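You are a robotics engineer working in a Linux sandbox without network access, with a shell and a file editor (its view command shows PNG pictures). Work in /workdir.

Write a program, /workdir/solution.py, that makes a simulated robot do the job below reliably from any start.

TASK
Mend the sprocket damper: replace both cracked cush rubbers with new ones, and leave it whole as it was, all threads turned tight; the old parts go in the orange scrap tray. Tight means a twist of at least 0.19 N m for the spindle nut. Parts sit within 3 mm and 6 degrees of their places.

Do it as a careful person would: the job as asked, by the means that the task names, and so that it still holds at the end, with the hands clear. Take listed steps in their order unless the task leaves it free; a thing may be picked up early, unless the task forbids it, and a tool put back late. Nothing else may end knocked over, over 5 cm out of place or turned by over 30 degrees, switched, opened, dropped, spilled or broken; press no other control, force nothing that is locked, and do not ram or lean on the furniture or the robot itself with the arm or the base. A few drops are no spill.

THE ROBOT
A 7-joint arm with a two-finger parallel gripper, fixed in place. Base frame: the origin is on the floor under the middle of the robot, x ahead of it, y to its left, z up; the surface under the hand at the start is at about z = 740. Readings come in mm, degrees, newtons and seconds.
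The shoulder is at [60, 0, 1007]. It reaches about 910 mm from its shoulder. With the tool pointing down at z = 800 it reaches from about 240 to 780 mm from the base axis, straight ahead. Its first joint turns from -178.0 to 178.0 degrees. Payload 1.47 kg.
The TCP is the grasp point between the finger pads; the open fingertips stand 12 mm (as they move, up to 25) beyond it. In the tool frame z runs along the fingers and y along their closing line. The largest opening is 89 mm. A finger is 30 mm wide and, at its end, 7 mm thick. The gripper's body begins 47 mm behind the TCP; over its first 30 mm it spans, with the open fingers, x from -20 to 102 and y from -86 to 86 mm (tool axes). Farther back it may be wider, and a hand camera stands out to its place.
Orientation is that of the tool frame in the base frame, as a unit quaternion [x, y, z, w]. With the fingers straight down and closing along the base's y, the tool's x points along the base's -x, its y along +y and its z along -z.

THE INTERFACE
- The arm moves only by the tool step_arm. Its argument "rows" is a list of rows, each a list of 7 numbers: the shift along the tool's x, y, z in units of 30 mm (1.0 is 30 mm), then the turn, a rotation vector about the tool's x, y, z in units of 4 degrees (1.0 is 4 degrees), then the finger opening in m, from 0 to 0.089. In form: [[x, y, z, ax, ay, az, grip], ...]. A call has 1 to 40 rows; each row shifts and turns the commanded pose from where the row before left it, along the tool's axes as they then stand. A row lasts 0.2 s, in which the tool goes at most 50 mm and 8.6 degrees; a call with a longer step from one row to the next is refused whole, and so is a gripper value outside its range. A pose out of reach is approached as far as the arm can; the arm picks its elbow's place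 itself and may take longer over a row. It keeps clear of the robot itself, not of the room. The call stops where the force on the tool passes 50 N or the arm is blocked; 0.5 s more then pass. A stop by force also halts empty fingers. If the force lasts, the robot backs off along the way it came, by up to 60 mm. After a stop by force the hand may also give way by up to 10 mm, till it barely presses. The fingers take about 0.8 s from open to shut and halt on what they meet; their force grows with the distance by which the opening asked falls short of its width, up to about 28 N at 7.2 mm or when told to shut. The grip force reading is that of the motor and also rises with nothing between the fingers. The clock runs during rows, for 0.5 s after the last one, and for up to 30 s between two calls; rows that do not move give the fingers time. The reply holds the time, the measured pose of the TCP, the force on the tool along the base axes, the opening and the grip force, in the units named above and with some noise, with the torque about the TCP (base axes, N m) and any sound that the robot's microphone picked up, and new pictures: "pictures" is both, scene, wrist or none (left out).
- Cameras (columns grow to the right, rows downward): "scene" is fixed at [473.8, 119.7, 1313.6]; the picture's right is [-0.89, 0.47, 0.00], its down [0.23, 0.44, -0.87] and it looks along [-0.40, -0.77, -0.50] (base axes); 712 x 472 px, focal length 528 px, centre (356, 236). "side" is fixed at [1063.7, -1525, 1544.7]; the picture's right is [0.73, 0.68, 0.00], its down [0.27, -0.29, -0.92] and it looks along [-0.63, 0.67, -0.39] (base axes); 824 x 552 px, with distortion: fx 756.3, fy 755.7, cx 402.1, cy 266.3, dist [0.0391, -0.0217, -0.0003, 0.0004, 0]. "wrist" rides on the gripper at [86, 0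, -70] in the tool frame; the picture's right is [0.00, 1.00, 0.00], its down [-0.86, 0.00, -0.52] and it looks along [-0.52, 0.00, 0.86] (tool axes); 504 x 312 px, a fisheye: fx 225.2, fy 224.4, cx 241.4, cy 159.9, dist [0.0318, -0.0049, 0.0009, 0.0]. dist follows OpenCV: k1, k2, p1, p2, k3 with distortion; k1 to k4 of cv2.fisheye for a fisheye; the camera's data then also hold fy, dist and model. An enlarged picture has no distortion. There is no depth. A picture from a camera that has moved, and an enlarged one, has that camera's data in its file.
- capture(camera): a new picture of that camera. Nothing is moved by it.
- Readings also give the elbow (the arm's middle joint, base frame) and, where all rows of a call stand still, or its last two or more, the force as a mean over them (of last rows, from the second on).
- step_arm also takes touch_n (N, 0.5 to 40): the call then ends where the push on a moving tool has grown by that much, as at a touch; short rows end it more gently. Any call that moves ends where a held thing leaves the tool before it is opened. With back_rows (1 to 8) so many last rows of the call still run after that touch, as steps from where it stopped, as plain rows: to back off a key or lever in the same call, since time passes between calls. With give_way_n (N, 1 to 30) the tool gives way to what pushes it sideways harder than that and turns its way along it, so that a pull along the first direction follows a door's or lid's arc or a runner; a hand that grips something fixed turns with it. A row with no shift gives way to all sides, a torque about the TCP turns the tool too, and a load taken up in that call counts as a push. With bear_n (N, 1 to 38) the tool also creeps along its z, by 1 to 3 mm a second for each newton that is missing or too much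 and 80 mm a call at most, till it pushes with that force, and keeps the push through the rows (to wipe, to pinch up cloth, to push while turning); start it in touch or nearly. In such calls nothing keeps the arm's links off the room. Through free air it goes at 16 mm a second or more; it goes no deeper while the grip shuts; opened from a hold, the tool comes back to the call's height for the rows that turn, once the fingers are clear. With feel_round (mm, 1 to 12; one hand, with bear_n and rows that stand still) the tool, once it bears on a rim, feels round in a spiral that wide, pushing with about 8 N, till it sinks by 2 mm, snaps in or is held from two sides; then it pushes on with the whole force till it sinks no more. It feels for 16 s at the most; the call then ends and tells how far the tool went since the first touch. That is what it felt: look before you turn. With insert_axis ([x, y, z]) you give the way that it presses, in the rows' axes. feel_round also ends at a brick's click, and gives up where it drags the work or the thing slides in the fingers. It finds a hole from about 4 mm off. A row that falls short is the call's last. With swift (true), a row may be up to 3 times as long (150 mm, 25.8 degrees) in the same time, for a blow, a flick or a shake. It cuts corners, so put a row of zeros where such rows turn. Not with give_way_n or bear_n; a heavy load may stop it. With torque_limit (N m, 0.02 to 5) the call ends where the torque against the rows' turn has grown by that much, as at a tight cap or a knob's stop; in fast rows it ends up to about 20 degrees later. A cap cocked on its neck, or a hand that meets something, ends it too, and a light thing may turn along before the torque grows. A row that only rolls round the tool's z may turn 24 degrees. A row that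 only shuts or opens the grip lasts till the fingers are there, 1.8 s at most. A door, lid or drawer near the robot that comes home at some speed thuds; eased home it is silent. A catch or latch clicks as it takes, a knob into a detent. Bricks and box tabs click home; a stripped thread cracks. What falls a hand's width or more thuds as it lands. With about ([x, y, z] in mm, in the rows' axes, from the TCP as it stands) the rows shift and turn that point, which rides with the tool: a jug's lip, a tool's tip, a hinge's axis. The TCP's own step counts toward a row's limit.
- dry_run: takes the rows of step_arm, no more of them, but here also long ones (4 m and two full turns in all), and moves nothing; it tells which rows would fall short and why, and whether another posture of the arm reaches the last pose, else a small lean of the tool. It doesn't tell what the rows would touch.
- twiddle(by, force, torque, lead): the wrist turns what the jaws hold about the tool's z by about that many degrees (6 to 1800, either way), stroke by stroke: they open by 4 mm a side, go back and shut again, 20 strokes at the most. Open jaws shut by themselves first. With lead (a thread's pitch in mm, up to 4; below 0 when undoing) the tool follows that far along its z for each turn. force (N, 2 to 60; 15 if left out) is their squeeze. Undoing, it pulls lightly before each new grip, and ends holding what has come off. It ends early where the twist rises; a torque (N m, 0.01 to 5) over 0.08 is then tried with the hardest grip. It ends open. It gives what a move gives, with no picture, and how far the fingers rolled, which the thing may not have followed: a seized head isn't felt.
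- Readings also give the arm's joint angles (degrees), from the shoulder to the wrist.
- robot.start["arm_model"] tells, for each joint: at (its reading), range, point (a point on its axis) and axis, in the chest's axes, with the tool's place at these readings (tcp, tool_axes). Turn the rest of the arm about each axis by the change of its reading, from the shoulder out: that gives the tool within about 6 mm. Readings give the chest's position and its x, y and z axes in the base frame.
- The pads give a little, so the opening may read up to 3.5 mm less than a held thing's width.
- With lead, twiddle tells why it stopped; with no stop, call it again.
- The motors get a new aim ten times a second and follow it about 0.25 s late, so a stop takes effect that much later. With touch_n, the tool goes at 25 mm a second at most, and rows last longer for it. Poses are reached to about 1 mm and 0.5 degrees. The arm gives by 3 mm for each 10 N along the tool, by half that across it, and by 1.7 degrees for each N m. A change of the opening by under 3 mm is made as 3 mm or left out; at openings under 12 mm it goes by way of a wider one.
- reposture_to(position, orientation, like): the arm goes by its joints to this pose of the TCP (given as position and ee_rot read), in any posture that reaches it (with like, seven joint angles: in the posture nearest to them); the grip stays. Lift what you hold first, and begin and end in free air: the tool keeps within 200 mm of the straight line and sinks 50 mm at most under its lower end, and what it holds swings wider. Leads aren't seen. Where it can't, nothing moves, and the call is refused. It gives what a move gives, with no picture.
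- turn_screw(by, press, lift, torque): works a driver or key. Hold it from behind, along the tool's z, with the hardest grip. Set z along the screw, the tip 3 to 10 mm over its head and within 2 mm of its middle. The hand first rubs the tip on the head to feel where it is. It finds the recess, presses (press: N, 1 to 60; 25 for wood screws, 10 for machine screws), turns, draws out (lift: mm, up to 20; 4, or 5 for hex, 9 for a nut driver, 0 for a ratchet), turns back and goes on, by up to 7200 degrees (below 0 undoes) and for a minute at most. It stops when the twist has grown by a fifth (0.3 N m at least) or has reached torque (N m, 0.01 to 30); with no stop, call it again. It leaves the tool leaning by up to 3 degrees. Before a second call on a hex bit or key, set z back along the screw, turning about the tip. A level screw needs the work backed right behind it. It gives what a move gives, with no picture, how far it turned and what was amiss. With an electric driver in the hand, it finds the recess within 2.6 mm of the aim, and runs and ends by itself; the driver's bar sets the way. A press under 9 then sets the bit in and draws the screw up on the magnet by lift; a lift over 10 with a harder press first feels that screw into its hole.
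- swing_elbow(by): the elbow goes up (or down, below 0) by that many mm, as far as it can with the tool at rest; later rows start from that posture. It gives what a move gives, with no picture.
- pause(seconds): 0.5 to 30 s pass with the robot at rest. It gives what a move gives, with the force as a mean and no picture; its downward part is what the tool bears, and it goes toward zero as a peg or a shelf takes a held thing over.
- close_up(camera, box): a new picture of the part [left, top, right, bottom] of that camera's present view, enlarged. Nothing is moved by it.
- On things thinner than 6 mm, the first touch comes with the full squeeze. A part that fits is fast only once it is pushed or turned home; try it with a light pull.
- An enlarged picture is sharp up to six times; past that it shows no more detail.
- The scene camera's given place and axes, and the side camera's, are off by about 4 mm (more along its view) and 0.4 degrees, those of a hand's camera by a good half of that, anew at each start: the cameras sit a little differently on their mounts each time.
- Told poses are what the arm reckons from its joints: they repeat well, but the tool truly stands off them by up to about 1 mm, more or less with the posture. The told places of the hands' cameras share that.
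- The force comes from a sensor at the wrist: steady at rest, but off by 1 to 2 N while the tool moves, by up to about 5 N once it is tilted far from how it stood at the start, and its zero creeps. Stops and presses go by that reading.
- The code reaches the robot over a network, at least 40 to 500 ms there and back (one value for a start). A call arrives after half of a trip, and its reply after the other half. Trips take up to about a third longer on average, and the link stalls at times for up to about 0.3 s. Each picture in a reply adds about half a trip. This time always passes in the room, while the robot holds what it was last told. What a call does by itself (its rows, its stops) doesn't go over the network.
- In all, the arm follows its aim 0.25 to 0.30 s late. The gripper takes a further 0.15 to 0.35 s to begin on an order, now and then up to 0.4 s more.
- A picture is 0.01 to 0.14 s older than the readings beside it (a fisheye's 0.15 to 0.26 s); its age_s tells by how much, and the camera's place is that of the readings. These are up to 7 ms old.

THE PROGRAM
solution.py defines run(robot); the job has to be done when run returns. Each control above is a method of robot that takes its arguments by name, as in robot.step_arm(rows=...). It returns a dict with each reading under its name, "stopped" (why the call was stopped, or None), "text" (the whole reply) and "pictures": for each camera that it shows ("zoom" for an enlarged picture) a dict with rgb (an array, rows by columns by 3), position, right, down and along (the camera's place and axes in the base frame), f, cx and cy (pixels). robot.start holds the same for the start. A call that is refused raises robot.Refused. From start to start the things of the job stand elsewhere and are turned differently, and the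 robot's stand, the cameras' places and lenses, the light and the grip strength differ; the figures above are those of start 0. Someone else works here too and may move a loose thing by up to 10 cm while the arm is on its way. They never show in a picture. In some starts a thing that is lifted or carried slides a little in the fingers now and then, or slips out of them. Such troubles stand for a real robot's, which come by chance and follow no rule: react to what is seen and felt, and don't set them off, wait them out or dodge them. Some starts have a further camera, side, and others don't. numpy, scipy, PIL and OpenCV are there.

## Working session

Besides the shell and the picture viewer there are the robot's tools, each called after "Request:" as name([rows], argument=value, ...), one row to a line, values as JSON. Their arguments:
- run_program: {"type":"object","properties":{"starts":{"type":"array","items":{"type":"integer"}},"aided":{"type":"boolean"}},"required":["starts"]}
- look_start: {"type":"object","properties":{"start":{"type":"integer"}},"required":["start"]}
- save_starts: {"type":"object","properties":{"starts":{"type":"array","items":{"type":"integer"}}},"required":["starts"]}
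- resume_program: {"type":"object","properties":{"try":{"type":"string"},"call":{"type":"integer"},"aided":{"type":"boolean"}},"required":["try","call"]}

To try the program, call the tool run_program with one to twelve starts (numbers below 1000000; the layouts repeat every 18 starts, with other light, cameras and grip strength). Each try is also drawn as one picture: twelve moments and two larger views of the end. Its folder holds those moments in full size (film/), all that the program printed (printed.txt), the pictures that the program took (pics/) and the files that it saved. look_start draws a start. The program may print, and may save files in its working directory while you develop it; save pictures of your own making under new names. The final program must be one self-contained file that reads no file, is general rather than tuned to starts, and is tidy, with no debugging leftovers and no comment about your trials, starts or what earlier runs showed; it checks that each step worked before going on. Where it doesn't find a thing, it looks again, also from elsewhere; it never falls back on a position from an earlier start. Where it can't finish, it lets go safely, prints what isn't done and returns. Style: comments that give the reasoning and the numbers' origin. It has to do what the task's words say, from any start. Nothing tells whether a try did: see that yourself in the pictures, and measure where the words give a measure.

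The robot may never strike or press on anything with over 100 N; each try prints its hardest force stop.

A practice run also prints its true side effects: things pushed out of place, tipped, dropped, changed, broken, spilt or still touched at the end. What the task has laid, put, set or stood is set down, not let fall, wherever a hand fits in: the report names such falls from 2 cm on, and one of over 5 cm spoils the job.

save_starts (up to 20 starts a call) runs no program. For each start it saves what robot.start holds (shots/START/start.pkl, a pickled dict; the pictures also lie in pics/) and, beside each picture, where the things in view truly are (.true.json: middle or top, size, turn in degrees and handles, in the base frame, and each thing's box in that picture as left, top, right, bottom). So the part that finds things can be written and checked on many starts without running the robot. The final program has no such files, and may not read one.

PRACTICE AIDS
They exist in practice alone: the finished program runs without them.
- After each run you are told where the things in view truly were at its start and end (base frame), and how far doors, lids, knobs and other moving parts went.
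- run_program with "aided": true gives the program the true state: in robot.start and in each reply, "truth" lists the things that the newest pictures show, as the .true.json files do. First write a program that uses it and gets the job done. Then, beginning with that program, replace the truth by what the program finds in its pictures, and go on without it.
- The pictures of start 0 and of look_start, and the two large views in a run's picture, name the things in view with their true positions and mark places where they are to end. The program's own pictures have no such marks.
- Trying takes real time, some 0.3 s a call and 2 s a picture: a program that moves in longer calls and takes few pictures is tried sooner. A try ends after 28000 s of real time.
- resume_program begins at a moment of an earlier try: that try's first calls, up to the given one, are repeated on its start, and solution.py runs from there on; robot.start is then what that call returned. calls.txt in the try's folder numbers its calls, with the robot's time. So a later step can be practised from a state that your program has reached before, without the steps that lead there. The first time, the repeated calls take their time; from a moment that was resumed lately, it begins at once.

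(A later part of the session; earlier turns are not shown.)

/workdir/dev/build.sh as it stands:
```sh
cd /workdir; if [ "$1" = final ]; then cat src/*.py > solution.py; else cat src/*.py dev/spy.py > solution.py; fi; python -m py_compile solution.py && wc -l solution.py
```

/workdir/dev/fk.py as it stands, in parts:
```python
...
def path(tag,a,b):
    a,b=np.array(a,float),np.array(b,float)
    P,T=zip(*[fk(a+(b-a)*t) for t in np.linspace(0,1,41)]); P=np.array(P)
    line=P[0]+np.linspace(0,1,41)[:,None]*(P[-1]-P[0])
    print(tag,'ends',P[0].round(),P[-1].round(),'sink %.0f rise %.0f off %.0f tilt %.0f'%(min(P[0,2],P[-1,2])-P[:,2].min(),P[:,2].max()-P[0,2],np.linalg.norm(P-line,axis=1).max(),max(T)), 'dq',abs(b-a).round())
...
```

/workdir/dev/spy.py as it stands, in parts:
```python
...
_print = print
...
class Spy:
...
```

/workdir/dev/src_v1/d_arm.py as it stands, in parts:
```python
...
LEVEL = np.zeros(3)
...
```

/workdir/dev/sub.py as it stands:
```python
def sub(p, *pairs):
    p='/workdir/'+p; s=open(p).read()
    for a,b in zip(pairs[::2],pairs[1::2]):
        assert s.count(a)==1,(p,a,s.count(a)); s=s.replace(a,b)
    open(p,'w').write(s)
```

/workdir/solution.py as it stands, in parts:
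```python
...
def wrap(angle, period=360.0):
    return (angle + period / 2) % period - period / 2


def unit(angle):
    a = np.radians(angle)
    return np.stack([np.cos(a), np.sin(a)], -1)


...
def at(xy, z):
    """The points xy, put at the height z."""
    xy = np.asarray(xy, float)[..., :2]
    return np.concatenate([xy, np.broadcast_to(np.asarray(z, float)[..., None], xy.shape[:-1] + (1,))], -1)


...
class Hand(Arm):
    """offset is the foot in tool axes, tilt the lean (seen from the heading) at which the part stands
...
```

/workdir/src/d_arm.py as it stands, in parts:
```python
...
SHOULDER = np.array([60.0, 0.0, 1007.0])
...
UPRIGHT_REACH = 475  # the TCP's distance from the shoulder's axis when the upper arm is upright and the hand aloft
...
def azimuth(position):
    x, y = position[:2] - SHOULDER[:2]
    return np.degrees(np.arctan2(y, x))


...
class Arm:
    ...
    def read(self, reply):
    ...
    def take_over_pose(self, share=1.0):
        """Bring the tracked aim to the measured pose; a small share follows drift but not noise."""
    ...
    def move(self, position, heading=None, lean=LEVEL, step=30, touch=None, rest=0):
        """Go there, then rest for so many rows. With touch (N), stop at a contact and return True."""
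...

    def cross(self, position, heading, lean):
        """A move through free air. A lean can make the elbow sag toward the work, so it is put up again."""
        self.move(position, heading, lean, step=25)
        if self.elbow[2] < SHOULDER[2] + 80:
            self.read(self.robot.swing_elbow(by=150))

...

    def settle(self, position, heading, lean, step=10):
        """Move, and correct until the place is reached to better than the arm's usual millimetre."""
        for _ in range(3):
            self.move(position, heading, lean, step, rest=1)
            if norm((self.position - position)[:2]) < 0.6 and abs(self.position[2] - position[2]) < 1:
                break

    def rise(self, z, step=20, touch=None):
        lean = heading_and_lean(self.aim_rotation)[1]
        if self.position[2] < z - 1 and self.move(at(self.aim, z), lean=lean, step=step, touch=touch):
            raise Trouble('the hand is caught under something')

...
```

Request:
run_program(starts=[163,121,111,139])

```text
start 163: the program ran to its end; ended at 1009 s after 324 calls; force stops 0; side effects: none; picture: runs/053_start163/film.png
truly, at the start (base frame, mm): black cush rubber middle [274.0, -343.0, 753.0], turned 85.0 degrees; black cush rubber middle [506.0, -400.0, 819.0], turned 180.0 degrees; black cush rubber middle [462.0, -289.0, 753.0], turned 10.0 degrees; sprocket carrier middle [480.0, -435.0, 840.0], turned 180.0 degrees; wheel spacer middle [480.0, -435.0, 874.0], turned 180.0 degrees; spindle washer middle [480.0, -435.0, 884.0], turned 180.0 degrees; spindle nut middle [480.0, -435.0, 893.0], turned 180.0 degrees; cracked cush rubber middle [522.0, -449.0, 819.0], turned 180.0 degrees; cracked cush rubber middle [454.0, -399.0, 819.0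], turned 180.0 degrees; w scrap top [260.0, -463.0, 744.0], turned -179.0 degrees; orange scrap tray middle [260.0, -463.0, 755.0], turned -179.0 degrees; sprocket damper leaflet middle [431.0, -647.0, 873.0], turned 179.0 degrees
truly, at the end (base frame, mm): black cush rubber middle [522.0, -449.0, 819.0], turned 74.0 degrees; black cush rubber middle [506.0, -400.0, 819.0], turned 180.0 degrees; black cush rubber middle [455.0, -400.0, 819.0], turned -1.0 degrees; sprocket carrier middle [480.0, -435.0, 840.0], turned 180.0 degrees; wheel spacer middle [480.0, -435.0, 874.0], turned -80.0 degrees; spindle washer middle [480.0, -435.0, 884.0], turned -142.0 degrees; spindle nut middle [480.0, -435.0, 893.0], turned -66.0 degrees; cracked cush rubber middle [288.0, -464.0, 757.0], turned 165.0 degrees; cracked cush rubber middle [234.0, -465.0, 757.0], turned 85.0 degrees; w scrap top [260.0, -463.0, 744.0], turned -179.0 degrees; orange scrap tray middle [260.0, -463.0, 755.0], turned -179.0 degrees; sprocket damper leaflet middle [431.0, -647.0, 873.0], turned 179.0 degrees
spacer: it slipped out of the fingers
Done: both rubbers are replaced, the nut is tight, and the old rubbers are in the tray.

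start 121: the program ran to its end; ended at 934 s after 338 calls; force stops 0; side effects: none; picture: runs/053_start121/film.png
truly, at the start (base frame, mm): black cush rubber middle [348.0, 343.0, 753.0], turned -135.0 degrees; black cush rubber middle [449.0, 356.0, 819.0], turned -90.0 degrees; black cush rubber middle [323.0, 153.0, 753.0], turned -39.0 degrees; sprocket carrier middle [485.0, 330.0, 840.0], turned -90.0 degrees; wheel spacer middle [485.0, 330.0, 874.0], turned -90.0 degrees; spindle washer middle [485.0, 330.0, 884.0], turned -90.0 degrees; spindle nut middle [485.0, 330.0, 893.0], turned -90.0 degrees; cracked cush rubber middle [499.0, 372.0, 819.0], turned -90.0 degrees; cracked cush rubber middle [449.0, 304.0, 819.0], turned -90.0 degrees; w scrap top [461.0, 143.0, 744.0], turned 111.0 degrees; orange scrap tray middle [461.0, 143.0, 755.0], turned 111.0 degrees
truly, at the end (base frame, mm): black cush rubber middle [499.0, 372.0, 819.0], turned -154.0 degrees; black cush rubber middle [449.0, 356.0, 819.0], turned -90.0 degrees; black cush rubber middle [450.0, 305.0, 819.0], turned -26.0 degrees; sprocket carrier middle [485.0, 330.0, 840.0], turned -91.0 degrees; wheel spacer middle [485.0, 330.0, 874.0], turned 133.0 degrees; spindle washer middle [485.0, 330.0, 884.0], turned -112.0 degrees; spindle nut middle [485.0, 330.0, 893.0], turned -37.0 degrees; cracked cush rubber middle [471.0, 116.0, 757.0], turned 97.0 degrees; cracked cush rubber middle [454.0, 167.0, 757.0], turned -166.0 degrees; w scrap top [461.0, 143.0, 744.0], turned 111.0 degrees; orange scrap tray middle [461.0, 143.0, 755.0], turned 111.0 degrees; sprocket damper leaflet middle [699.0, 314.0, 873.0], turned -91.0 degrees
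new rubber: the fingers shut to 0.0 mm
Done: both rubbers are replaced, the nut is tight, and the old rubbers are in the tray.

start 111: the program ran to its end; ended at 928 s after 303 calls; force stops 0; side effects: none; picture: runs/053_start111/film.png
truly, at the start (base frame, mm): black cush rubber middle [408.0, -61.0, 753.0], turned -42.0 degrees; black cush rubber middle [535.0, -322.0, 819.0], turned 135.0 degrees; black cush rubber middle [492.0, -157.0, 753.0], turned -136.0 degrees; black cush rubber middle [452.0, -309.0, 819.0], turned 135.0 degrees; sprocket carrier middle [492.0, -329.0, 840.0], turned 135.0 degrees; wheel spacer middle [492.0, -329.0, 874.0], turned 135.0 degrees; spindle washer middle [492.0, -329.0, 884.0], turned 135.0 degrees; spindle nut middle [492.0, -329.0, 893.0], turned 135.0 degrees; cracked cush rubber middle [511.0, -368.0, 819.0], turned 135.0 degrees; cracked cush rubber middle [498.0, -285.0, 819.0], turned 135.0 degrees; w scrap top [350.0, -186.0, 744.0], turned 138.0 degrees; orange scrap tray middle [350.0, -186.0, 755.0], turned 138.0 degrees
truly, at the end (base frame, mm): black cush rubber middle [512.0, -368.0, 819.0], turned -63.0 degrees; black cush rubber middle [535.0, -322.0, 819.0], turned 135.0 degrees; black cush rubber middle [499.0, -286.0, 819.0], turned -157.0 degrees; black cush rubber middle [452.0, -309.0, 819.0], turned 135.0 degrees; sprocket carrier middle [492.0, -328.0, 840.0], turned 135.0 degrees; wheel spacer middle [491.0, -329.0, 874.0], turned 150.0 degrees; spindle washer middle [491.0, -329.0, 884.0], turned 65.0 degrees; spindle nut middle [492.0, -329.0, 893.0], turned -59.0 degrees; cracked cush rubber middle [327.0, -179.0, 757.0], turned 122.0 degrees; cracked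 cush rubber middle [370.0, -204.0, 757.0], turned -141.0 degrees; w scrap top [350.0, -186.0, 744.0], turned 138.0 degrees; orange scrap tray middle [350.0, -186.0, 755.0], turned 138.0 degrees; sprocket damper leaflet middle [327.0, -454.0, 873.0], turned 137.0 degrees
Done: both rubbers are replaced, the nut is tight, and the old rubbers are in the tray.

start 139: the program ran to its end; ended at 897 s after 306 calls; force stops 0; side effects: none; picture: runs/053_start139/film.png
truly, at the start (base frame, mm): black cush rubber middle [348.0, 343.0, 753.0], turned -135.0 degrees; black cush rubber middle [449.0, 356.0, 819.0], turned -90.0 degrees; black cush rubber middle [323.0, 153.0, 753.0], turned -39.0 degrees; black cush rubber middle [499.0, 288.0, 819.0], turned -90.0 degrees; sprocket carrier middle [485.0, 330.0, 840.0], turned -90.0 degrees; wheel spacer middle [485.0, 330.0, 874.0], turned -90.0 degrees; spindle washer middle [485.0, 330.0, 884.0], turned -90.0 degrees; spindle nut middle [485.0, 330.0, 893.0], turned -90.0 degrees; cracked cush rubber middle [449.0, 304.0, 819.0], turned -90.0 degrees; w scrap top [461.0, 143.0, 744.0], turned 111.0 degrees; orange scrap tray middle [461.0, 143.0, 755.0], turned 111.0 degrees; sprocket damper leaflet middle [699.0, 314.0, 873.0], turned -91.0 degrees
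truly, at the end (base frame, mm): black cush rubber middle [450.0, 304.0, 819.0], turned -10.0 degrees; black cush rubber middle [449.0, 356.0, 819.0], turned -90.0 degrees; black cush rubber middle [499.0, 372.0, 819.0], turned -49.0 degrees; black cush rubber middle [499.0, 288.0, 819.0], turned -90.0 degrees; sprocket carrier middle [485.0, 330.0, 840.0], turned -89.0 degrees; wheel spacer middle [485.0, 330.0, 874.0], turned -43.0 degrees; spindle washer middle [485.0, 330.0, 884.0], turned -72.0 degrees; spindle nut middle [485.0, 330.0, 893.0], turned 138.0 degrees; cracked cush rubber middle [472.0, 116.0, 757.0], turned 97.0 degrees; cracked cush rubber middle [456.0, 165.0, 757.0], turned -166.0 degrees; w scrap top [461.0, 143.0, 744.0], turned 111.0 degrees; orange scrap tray middle [461.0, 143.0, 755.0], turned 111.0 degrees; sprocket damper leaflet middle [699.0, 314.0, 873.0], turned -91.0 degrees
nut: stopped in row 8: the arm was blocked (arm near the robot's body); the commanded pose is now the measured one
Done: both rubbers are replaced, the nut is tight, and the old rubbers are in the tray.
```

```bash
cd /workdir && grep -n -B14 -A12 "^!! nut" runs/053_start139/log.txt | cut -c1-210; echo; for s in 163 121 111 139; do echo -n "$s: "; grep -E "^      #" runs/053_start$s/log.txt | sed -E 's/.*q1 ([+-][0-9]+) q7 (-?[0-9.]+) ez ([0-9]+).*/\1 \2 \3/' | awk '{a=($1<0?-$1:$1); b=($2<0?-$2:$2); if(a>A)A=a; if(b>B)B=b; if(!E||$3<E)E=$3} END{print "max q1 off",A,"max q7",B,"min elbow",E}'; done; grep -l "near the robot" runs/*/printed.txt
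```

```text
17-      #25 t31 step 5  [485.3, 329.2, 958.3] F [-0.1, 0.1, 0.1] gap 40.4 0.0 q1 +11 q7 96.0 ez 1279  
18-      #26 t32 step 2  [485.2, 329.5, 958.7] F [0.0, 0.2, 0.2] gap 40.4 0.1 q1 +11 q7 95.8 ez 1279  
19-      #27 t33 step 3  [485.2, 329.3, 932.7] F [0.1, -0.1, 0.2] gap 40.4 0.1 q1 +11 q7 95.5 ez 1276  
20-      #28 t35 step 6 {'touch_n': 4} [485.5, 329.4, 914.0] F [0.2, 0.1, 0.3] gap 40.4 0.1 q1 +11 q7 95.3 ez 1274  
21-      #29 t36 step 1  [485.6, 329.5, 914.3] F [0.3, 0.3, 0.4] gap 24.0 27.9 q1 +11 q7 95.3 ez 1273  
22-  GRIP gap 24.0 offset [-0.1  0.2 27.7] tilt [-0.  0.  0.]
23-      #30 t89 twid 0 {'by': -720, 'lead': -1.5, 'torque': 0.6} [485.0, 330.1, 917.5] F [0.1, 0.4, 0.3] gap 36.4 0.1 q1 -18 q7 -77.5 ez 1273  fingers rolled: -720.0 | strokes: 5
24-      #31 t151 twid 0 {'by': -720, 'lead': -1.5, 'torque': 0.6} [485.6, 329.8, 919.7] F [0.3, 0.0, 0.4] gap 36.4 0.1 q1 -22 q7 -76.4 ez 1271  fingers rolled: -720.0 | strokes: 5
25-      #32 t216 twid 0 {'by': -720, 'lead': -1.5, 'torque': 0.6} [485.6, 330.3, 922.7] F [0.2, 0.0, 0.4] gap 36.4 0.1 q1 -33 q7 -73.3 ez 1269  fingers rolled: -720.0 | strokes: 6
26-      #33 t224 twid 0 {'by': -720, 'lead': -1.5, 'torque': 0.6} [485.9, 330.3, 928.2] F [0.3, 0.0, 0.2] gap 24.0 27.9 q1 -50 q7 -175.5 ez 1255 it has come off its thread and is still held fingers rolled: -11
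27-      #34 t227 step 11  [485.8, 329.8, 958.0] F [0.5, -0.1, 0.0] gap 24.0 27.8 q1 -52 q7 -175.5 ez 1257  
28-> park nut #34 t227
29-  HEAD 175 room 21 [357.4 229.5 740.6]
30-      #35 t229 step 8  [365.1, 234.7, 956.3] F [0.1, 0.1, 0.1] gap 24.0 27.8 q1 -63 q7 -163.0 ez 1275 row 8: the arm was blocked (arm near the robot's body); the  stops so far: 1
31:!! nut: stopped in row 8: the arm was blocked (arm near the robot's body); the commanded pose is now the measured one
32-> park nut #35 t229
33-  HEAD 350 room 23 [357.4 229.5 740.6]
34-      #36 t235 step 24  [357.1, 228.9, 955.6] F [0.7, 0.5, 0.1] gap 24.0 28.0 q1 -61 q7 24.8 ez 1274  stops so far: 1
35-      #37 t238 step 9  [357.1, 229.0, 808.7] F [0.4, 0.1, -0.3] gap 24.0 27.9 q1 -84 q7 36.3 ez 1297  stops so far: 1
36-      #38 t240 step 8 {'touch_n': 3} [356.8, 229.4, 772.6] F [0.5, 0.0, -0.6] gap 24.0 28.3 q1 -112 q7 27.7 ez 1285  stops so far: 1
37-      #39 t242 step 10 {'touch_n': 2} [357.3, 229.2, 767.8] F [0.1, -0.1, 0.9] gap 24.0 27.7 q1 -114 q7 26.1 ez 1282 row 6: TOUCH now lies on the row's line, as far along as the stops so far: 1
38-      #40 t243 step 1  [357.3, 229.2, 767.8] F [0.5, -0.3, 0.4] gap 40.4 0.0 q1 -114 q7 26.1 ez 1282  stops so far: 1
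39-      #41 t244 step 4  [356.9, 229.9, 788.3] F [0.6, 0.1, 0.2] gap 40.4 0.1 q1 -104 q7 32.7 ez 1292  stops so far: 1
40-      #42 t246 step 4  [357.3, 228.6, 842.9] F [0.5, -0.3, 0.3] gap 40.4 0.0 q1 -68 q7 30.7 ez 1294  stops so far: 1
41-  SIGHT nut scores 0.99 0.13 [358.  228.7 740.6  79.9] None
42-      #44 t249 step 12  [357.1, 227.9, 956.1] F [0.6, 0.3, 0.1] gap 40.4 0.1 q1 -58 q7 26.3 ez 1278  stops so far: 1
43-      #45 t251 step 8  [357.1, 227.7, 1110.5] F [0.4, 0.4, 0.1] gap 40.4 0.0 q1 -60 q7 27.4 ez 1278  stops so far: 1

163: max q1 off +46 max q7 168.0 min elbow 1157
121: max q1 off 113 max q7 175.6 min elbow 1171
111: max q1 off 116 max q7 175.6 min elbow 1164
139: max q1 off 114 max q7 175.5 min elbow 1182
runs/053_start139/printed.txt
```

```bash
cd /workdir && python - <<'E'
s=open('src/d_arm.py').read()
a=s.index('    def cross(self, position, heading, lean):'); b=s.index('    def settle(self')
s=s[:a]+'''    def swing_elbow(self, by=150):
        with suppress(self.robot.Refused):
            self.read(self.robot.swing_elbow(by=by))

    def cross(self, position, heading, lean):
        """A move through free air. A lean can make the elbow sag toward the work, so it is put up again."""
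        self.move(position, heading, lean, step=25)
        if self.elbow[2] < SHOULDER[2] + 80:
            self.swing_elbow()

    @property
    def aside(self):
        return abs(self.joints[0] - azimuth(self.position))

    def straighten(self, z):
        """The arm keeps its elbow to the side once it is there, and the first joint then runs into its stop.
        If raising the elbow doesn't help, the posture is changed. That swings the tool about, so it is done
        at the safe height z, and with a part in the fingers only if the stop is near."""
        if self.aside > 45:
            self.swing_elbow()
        if self.aside < 45 or self.holding and self.aside < 80 and abs(self.joints[0]) < 120:
            return
        way = azimuth(self.position)
        roll = np.clip(wrap(way - self.heading), -120, 120)
        self.rise(z)
        self.move(self.aim, way - roll)
        if self.aside > 80:
            # The first joint follows the upper arm's lean, so that is led round by the side:
            # forward if the second joint's angle is over 0, else backward.
            self.swing_elbow(-30)
            reach = UPRIGHT_REACH + np.copysign(110, self.joints[1])
            self.move(at(SHOULDER[:2] + reach * unit(way), z), step=25)
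            self.swing_elbow()
        # It is only a precaution, so the work goes on if it is refused.
        with suppress(self.robot.Refused):
            self.read(self.robot.reposture_to(position=self.position.tolist(),
                                              orientation=Rotation.from_matrix(self.rotation).as_quat().tolist(),
                                              like=np.array([way, 0, 0, self.joints[3], 0, 85, roll]).tolist()))
        self.take_over_pose()

'''+s[b:]
open('src/d_arm.py','w').write(s)
E
awk 'length>120' src/*.py
cat src/*.py dev/spy.py > solution.py; cat >> solution.py <<'E'


def run(robot):
    h = Hand(Spy(robot)); h.opening = 0; h.holding, h.held_gap = True, h.gap
    def show(tag): _print(tag, h.position, 'joints', h.joints, 'elbow', h.elbow, 'aside %.0f' % h.aside)
    show('as found')
    h.straighten(1110); show('straightened')
    try: h.cross(np.array([357.4, 229.5, 956.]), 175, LEVEL)
    except Trouble as e: _print(e)
    show('crossed')
E
python -m py_compile solution.py
```

```text
(no output)
```

Request:
resume_program(try="053_start139", call=34)

```text
start 139: the program ran to its end; ended at 230 s after 2 calls; force stops 0; side effects: w spindle nut is still touched; picture: runs/054_start139/film.png
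truly, at the start (base frame, mm): black cush rubber middle [348.0, 343.0, 753.0], turned -135.0 degrees; black cush rubber middle [449.0, 356.0, 819.0], turned -90.0 degrees; black cush rubber middle [323.0, 153.0, 753.0], turned -39.0 degrees; black cush rubber middle [499.0, 288.0, 819.0], turned -90.0 degrees; sprocket carrier middle [485.0, 330.0, 840.0], turned -90.0 degrees; wheel spacer middle [485.0, 330.0, 874.0], turned -90.0 degrees; spindle washer middle [485.0, 330.0, 884.0], turned -90.0 degrees; spindle nut middle [485.0, 330.0, 893.0], turned -90.0 degrees; cracked cush rubber middle [449.0, 304.0, 819.0], turned -90.0 degrees; w scrap top [461.0, 143.0, 744.0], turned 111.0 degrees; orange scrap tray middle [461.0, 143.0, 755.0], turned 111.0 degrees; sprocket damper leaflet middle [699.0, 314.0, 873.0], turned -91.0 degrees
truly, at the end (base frame, mm): black cush rubber middle [348.0, 343.0, 753.0], turned -135.0 degrees; black cush rubber middle [449.0, 356.0, 819.0], turned -90.0 degrees; black cush rubber middle [323.0, 153.0, 753.0], turned -39.0 degrees; black cush rubber middle [499.0, 288.0, 819.0], turned -90.0 degrees; sprocket carrier middle [485.0, 330.0, 840.0], turned -90.0 degrees; wheel spacer middle [485.0, 330.0, 874.0], turned -90.0 degrees; spindle washer middle [485.0, 330.0, 884.0], turned -90.0 degrees; spindle nut middle [358.0, 230.0, 937.0], turned -35.0 degrees; cracked cush rubber middle [449.0, 304.0, 819.0], turned -90.0 degrees; w scrap top [461.0, 143.0, 744.0], turned 111.0 degrees; orange scrap tray middle [461.0, 143.0, 755.0], turned 111.0 degrees; sprocket damper leaflet middle [699.0, 314.0, 873.0], turned -91.0 degrees
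as found [485.6 329.7 957.6] joints [-14.7, 26.9, 63.2, 99.0, -24.9, 71.1, -175.5] elbow [221.3, 5.9, 1257.0] aside 52
straightened [485.7 329.6 957.3] joints [-14.7, 27.0, 63.1, 99.0, -24.9, 71.1, -175.5] elbow [221.3, 5.9, 1257.0] aside 52
crossed [358.1 229.5 957.1] joints [-24.7, -32.1, 54.7, 135.0, 28.1, 67.5, -161.1] elbow [-40.0, 93.1, 1270.9] aside 62
```

```bash
cd /workdir && python - <<'E'
import sys; sys.path.insert(0,'dev')
from sub import sub
sub('src/d_arm.py',
'''        If raising the elbow doesn't help, the posture is changed. That swings the tool about, so it is done
        at the safe height z, and with a part in the fingers only if the stop is near."""
        if self.aside > 45:
            self.swing_elbow()
        if self.aside < 45 or self.holding and self.aside < 80 and abs(self.joints[0]) < 120:
            return
''','''        If raising the elbow doesn't help, the posture is changed. That swings the tool about, so it is done
        at the safe height z."""
        if self.aside > 45:
            self.swing_elbow()
        if self.aside <= 45:
            return
''',
'''    def aside(self):
''','''    def aside(self):
        """How far the first joint stands off the hand's direction."""
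''')
E
sed -n '/def swing_elbow/,/def settle/p' src/d_arm.py; awk 'length>120' src/*.py
cat src/*.py dev/spy.py dev/posture.py > solution.py && python -m py_compile solution.py
```

```text
    def swing_elbow(self, by=150):
        with suppress(self.robot.Refused):
            self.read(self.robot.swing_elbow(by=by))

    def cross(self, position, heading, lean):
        """A move through free air. A lean can make the elbow sag toward the work, so it is put up again."""
        self.move(position, heading, lean, step=25)
        if self.elbow[2] < SHOULDER[2] + 80:
            self.swing_elbow()

    @property
    def aside(self):
        """How far the first joint stands off the hand's direction."""
        return abs(self.joints[0] - azimuth(self.position))

    def straighten(self, z):
        """The arm keeps its elbow to the side once it is there, and the first joint then runs into its stop.
        If raising the elbow doesn't help, the posture is changed. That swings the tool about, so it is done
        at the safe height z."""
        if self.aside > 45:
            self.swing_elbow()
        if self.aside <= 45:
            return
        way = azimuth(self.position)
        roll = np.clip(wrap(way - self.heading), -120, 120)
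        self.rise(z)
        self.move(self.aim, way - roll)
        if self.aside > 80:
            # The first joint follows the upper arm's lean, so that is led round by the side:
            # forward if the second joint's angle is over 0, else backward.
            self.swing_elbow(-30)
            reach = UPRIGHT_REACH + np.copysign(110, self.joints[1])
            self.move(at(SHOULDER[:2] + reach * unit(way), z), step=25)
            self.swing_elbow()
        # It is only a precaution, so the work goes on if it is refused.
        with suppress(self.robot.Refused):
            self.read(self.robot.reposture_to(position=self.position.tolist(),
                                              orientation=Rotation.from_matrix(self.rotation).as_quat().tolist(),
                                              like=np.array([way, 0, 0, self.joints[3], 0, 85, roll]).tolist()))
        self.take_over_pose()

    def settle(self, position, heading, lean, step=10):
```

Request:
resume_program(try="053_start139", call=44)

```text
start 139: the program ran to its end; ended at 371 s after 75 calls; force stops 0; side effects: none; picture: runs/055_start139/film.png
truly, at the start (base frame, mm): black cush rubber middle [348.0, 343.0, 753.0], turned -135.0 degrees; black cush rubber middle [449.0, 356.0, 819.0], turned -90.0 degrees; black cush rubber middle [323.0, 153.0, 753.0], turned -39.0 degrees; black cush rubber middle [499.0, 288.0, 819.0], turned -90.0 degrees; sprocket carrier middle [485.0, 330.0, 840.0], turned -90.0 degrees; wheel spacer middle [485.0, 330.0, 874.0], turned -90.0 degrees; spindle washer middle [485.0, 330.0, 884.0], turned -90.0 degrees; spindle nut middle [485.0, 330.0, 893.0], turned -90.0 degrees; cracked cush rubber middle [449.0,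 304.0, 819.0], turned -90.0 degrees; w scrap top [461.0, 143.0, 744.0], turned 111.0 degrees; orange scrap tray middle [461.0, 143.0, 755.0], turned 111.0 degrees; sprocket damper leaflet middle [699.0, 314.0, 873.0], turned -91.0 degrees
truly, at the end (base frame, mm): black cush rubber middle [348.0, 343.0, 753.0], turned -135.0 degrees; black cush rubber middle [449.0, 356.0, 819.0], turned -90.0 degrees; black cush rubber middle [323.0, 153.0, 753.0], turned -39.0 degrees; black cush rubber middle [499.0, 288.0, 819.0], turned -90.0 degrees; sprocket carrier middle [485.0, 330.0, 840.0], turned -90.0 degrees; wheel spacer middle [485.0, 330.0, 874.0], turned -90.0 degrees; spindle washer middle [485.0, 330.0, 884.0], turned -90.0 degrees; spindle nut middle [357.0, 230.0, 747.0], turned 140.0 degrees; cracked cush rubber middle [449.0, 304.0, 819.0], turned -90.0 degrees; w scrap top [461.0, 143.0, 744.0], turned 111.0 degrees; sprocket damper leaflet middle [699.0, 314.0, 873.0], turned -91.0 degrees; orange scrap tray middle [461.0, 143.0, 755.0], turned 111.0 degrees
as found q1 off, q2: (-58, -29.6) -> (-12, -17.8) elbow z 1302.0
540 -12 390 0 q1 off, q2: (-54, -24.6) -> (-45, -21.4) elbow z 1295.0
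540 -25 330 0 q1 off, q2: (-115, 44.1) -> (0, 26.5) elbow z 1245.9
540 -15 475 0 q1 off, q2: (59, -0.3) -> (59, -0.2) elbow z 1300.0
   second q1 off, q2: (59, -0.2) -> (59, -0.2) elbow z 1300.0
540 -30 350 1 q1 off, q2: (20, -25.2) -> (20, -25.2) elbow z 1294.0
540 -60 300 1 q1 off, q2: (23, -35.3) -> (23, -35.3) elbow z 1275.1
390 -20 560 0 q1 off, q2: (40, 30.0) -> (40, 30.0) elbow z 1249.0
390 -30 600 1 q1 off, q2: (18, 34.3) -> (18, 34.3) elbow z 1225.2
390 -15 475 0 q1 off, q2: (65, -0.4) -> (65, -0.5) elbow z 1299.9
   second q1 off, q2: (65, -0.5) -> (51, -0.5) elbow z 1299.9
390 -40 640 0 q1 off, q2: (19, 38.5) -> (19, 38.5) elbow z 1212.0
540 -20 440 1 q1 off, q2: (118, 13.0) -> (0, 26.1) elbow z 1247.2
390 -20 510 1 q1 off, q2: (-27, 8.1) -> (-27, 8.1) elbow z 1291.0
540 -60 400 0 q1 off, q2: (-87, 48.6) -> (-1, 25.9) elbow z 1248.0
```

```bash
cd /workdir && rm -rf dev/src_v4 && cp -r src dev/src_v4 && sh dev/build.sh final && awk 'length>120' solution.py | wc -l && grep -c -E "pickle|truth|Spy|open\(" solution.py; md5sum solution.py
```

```text
1644 solution.py
0
0
a47227183a4e963350402bc0fe5efa19  solution.py
```

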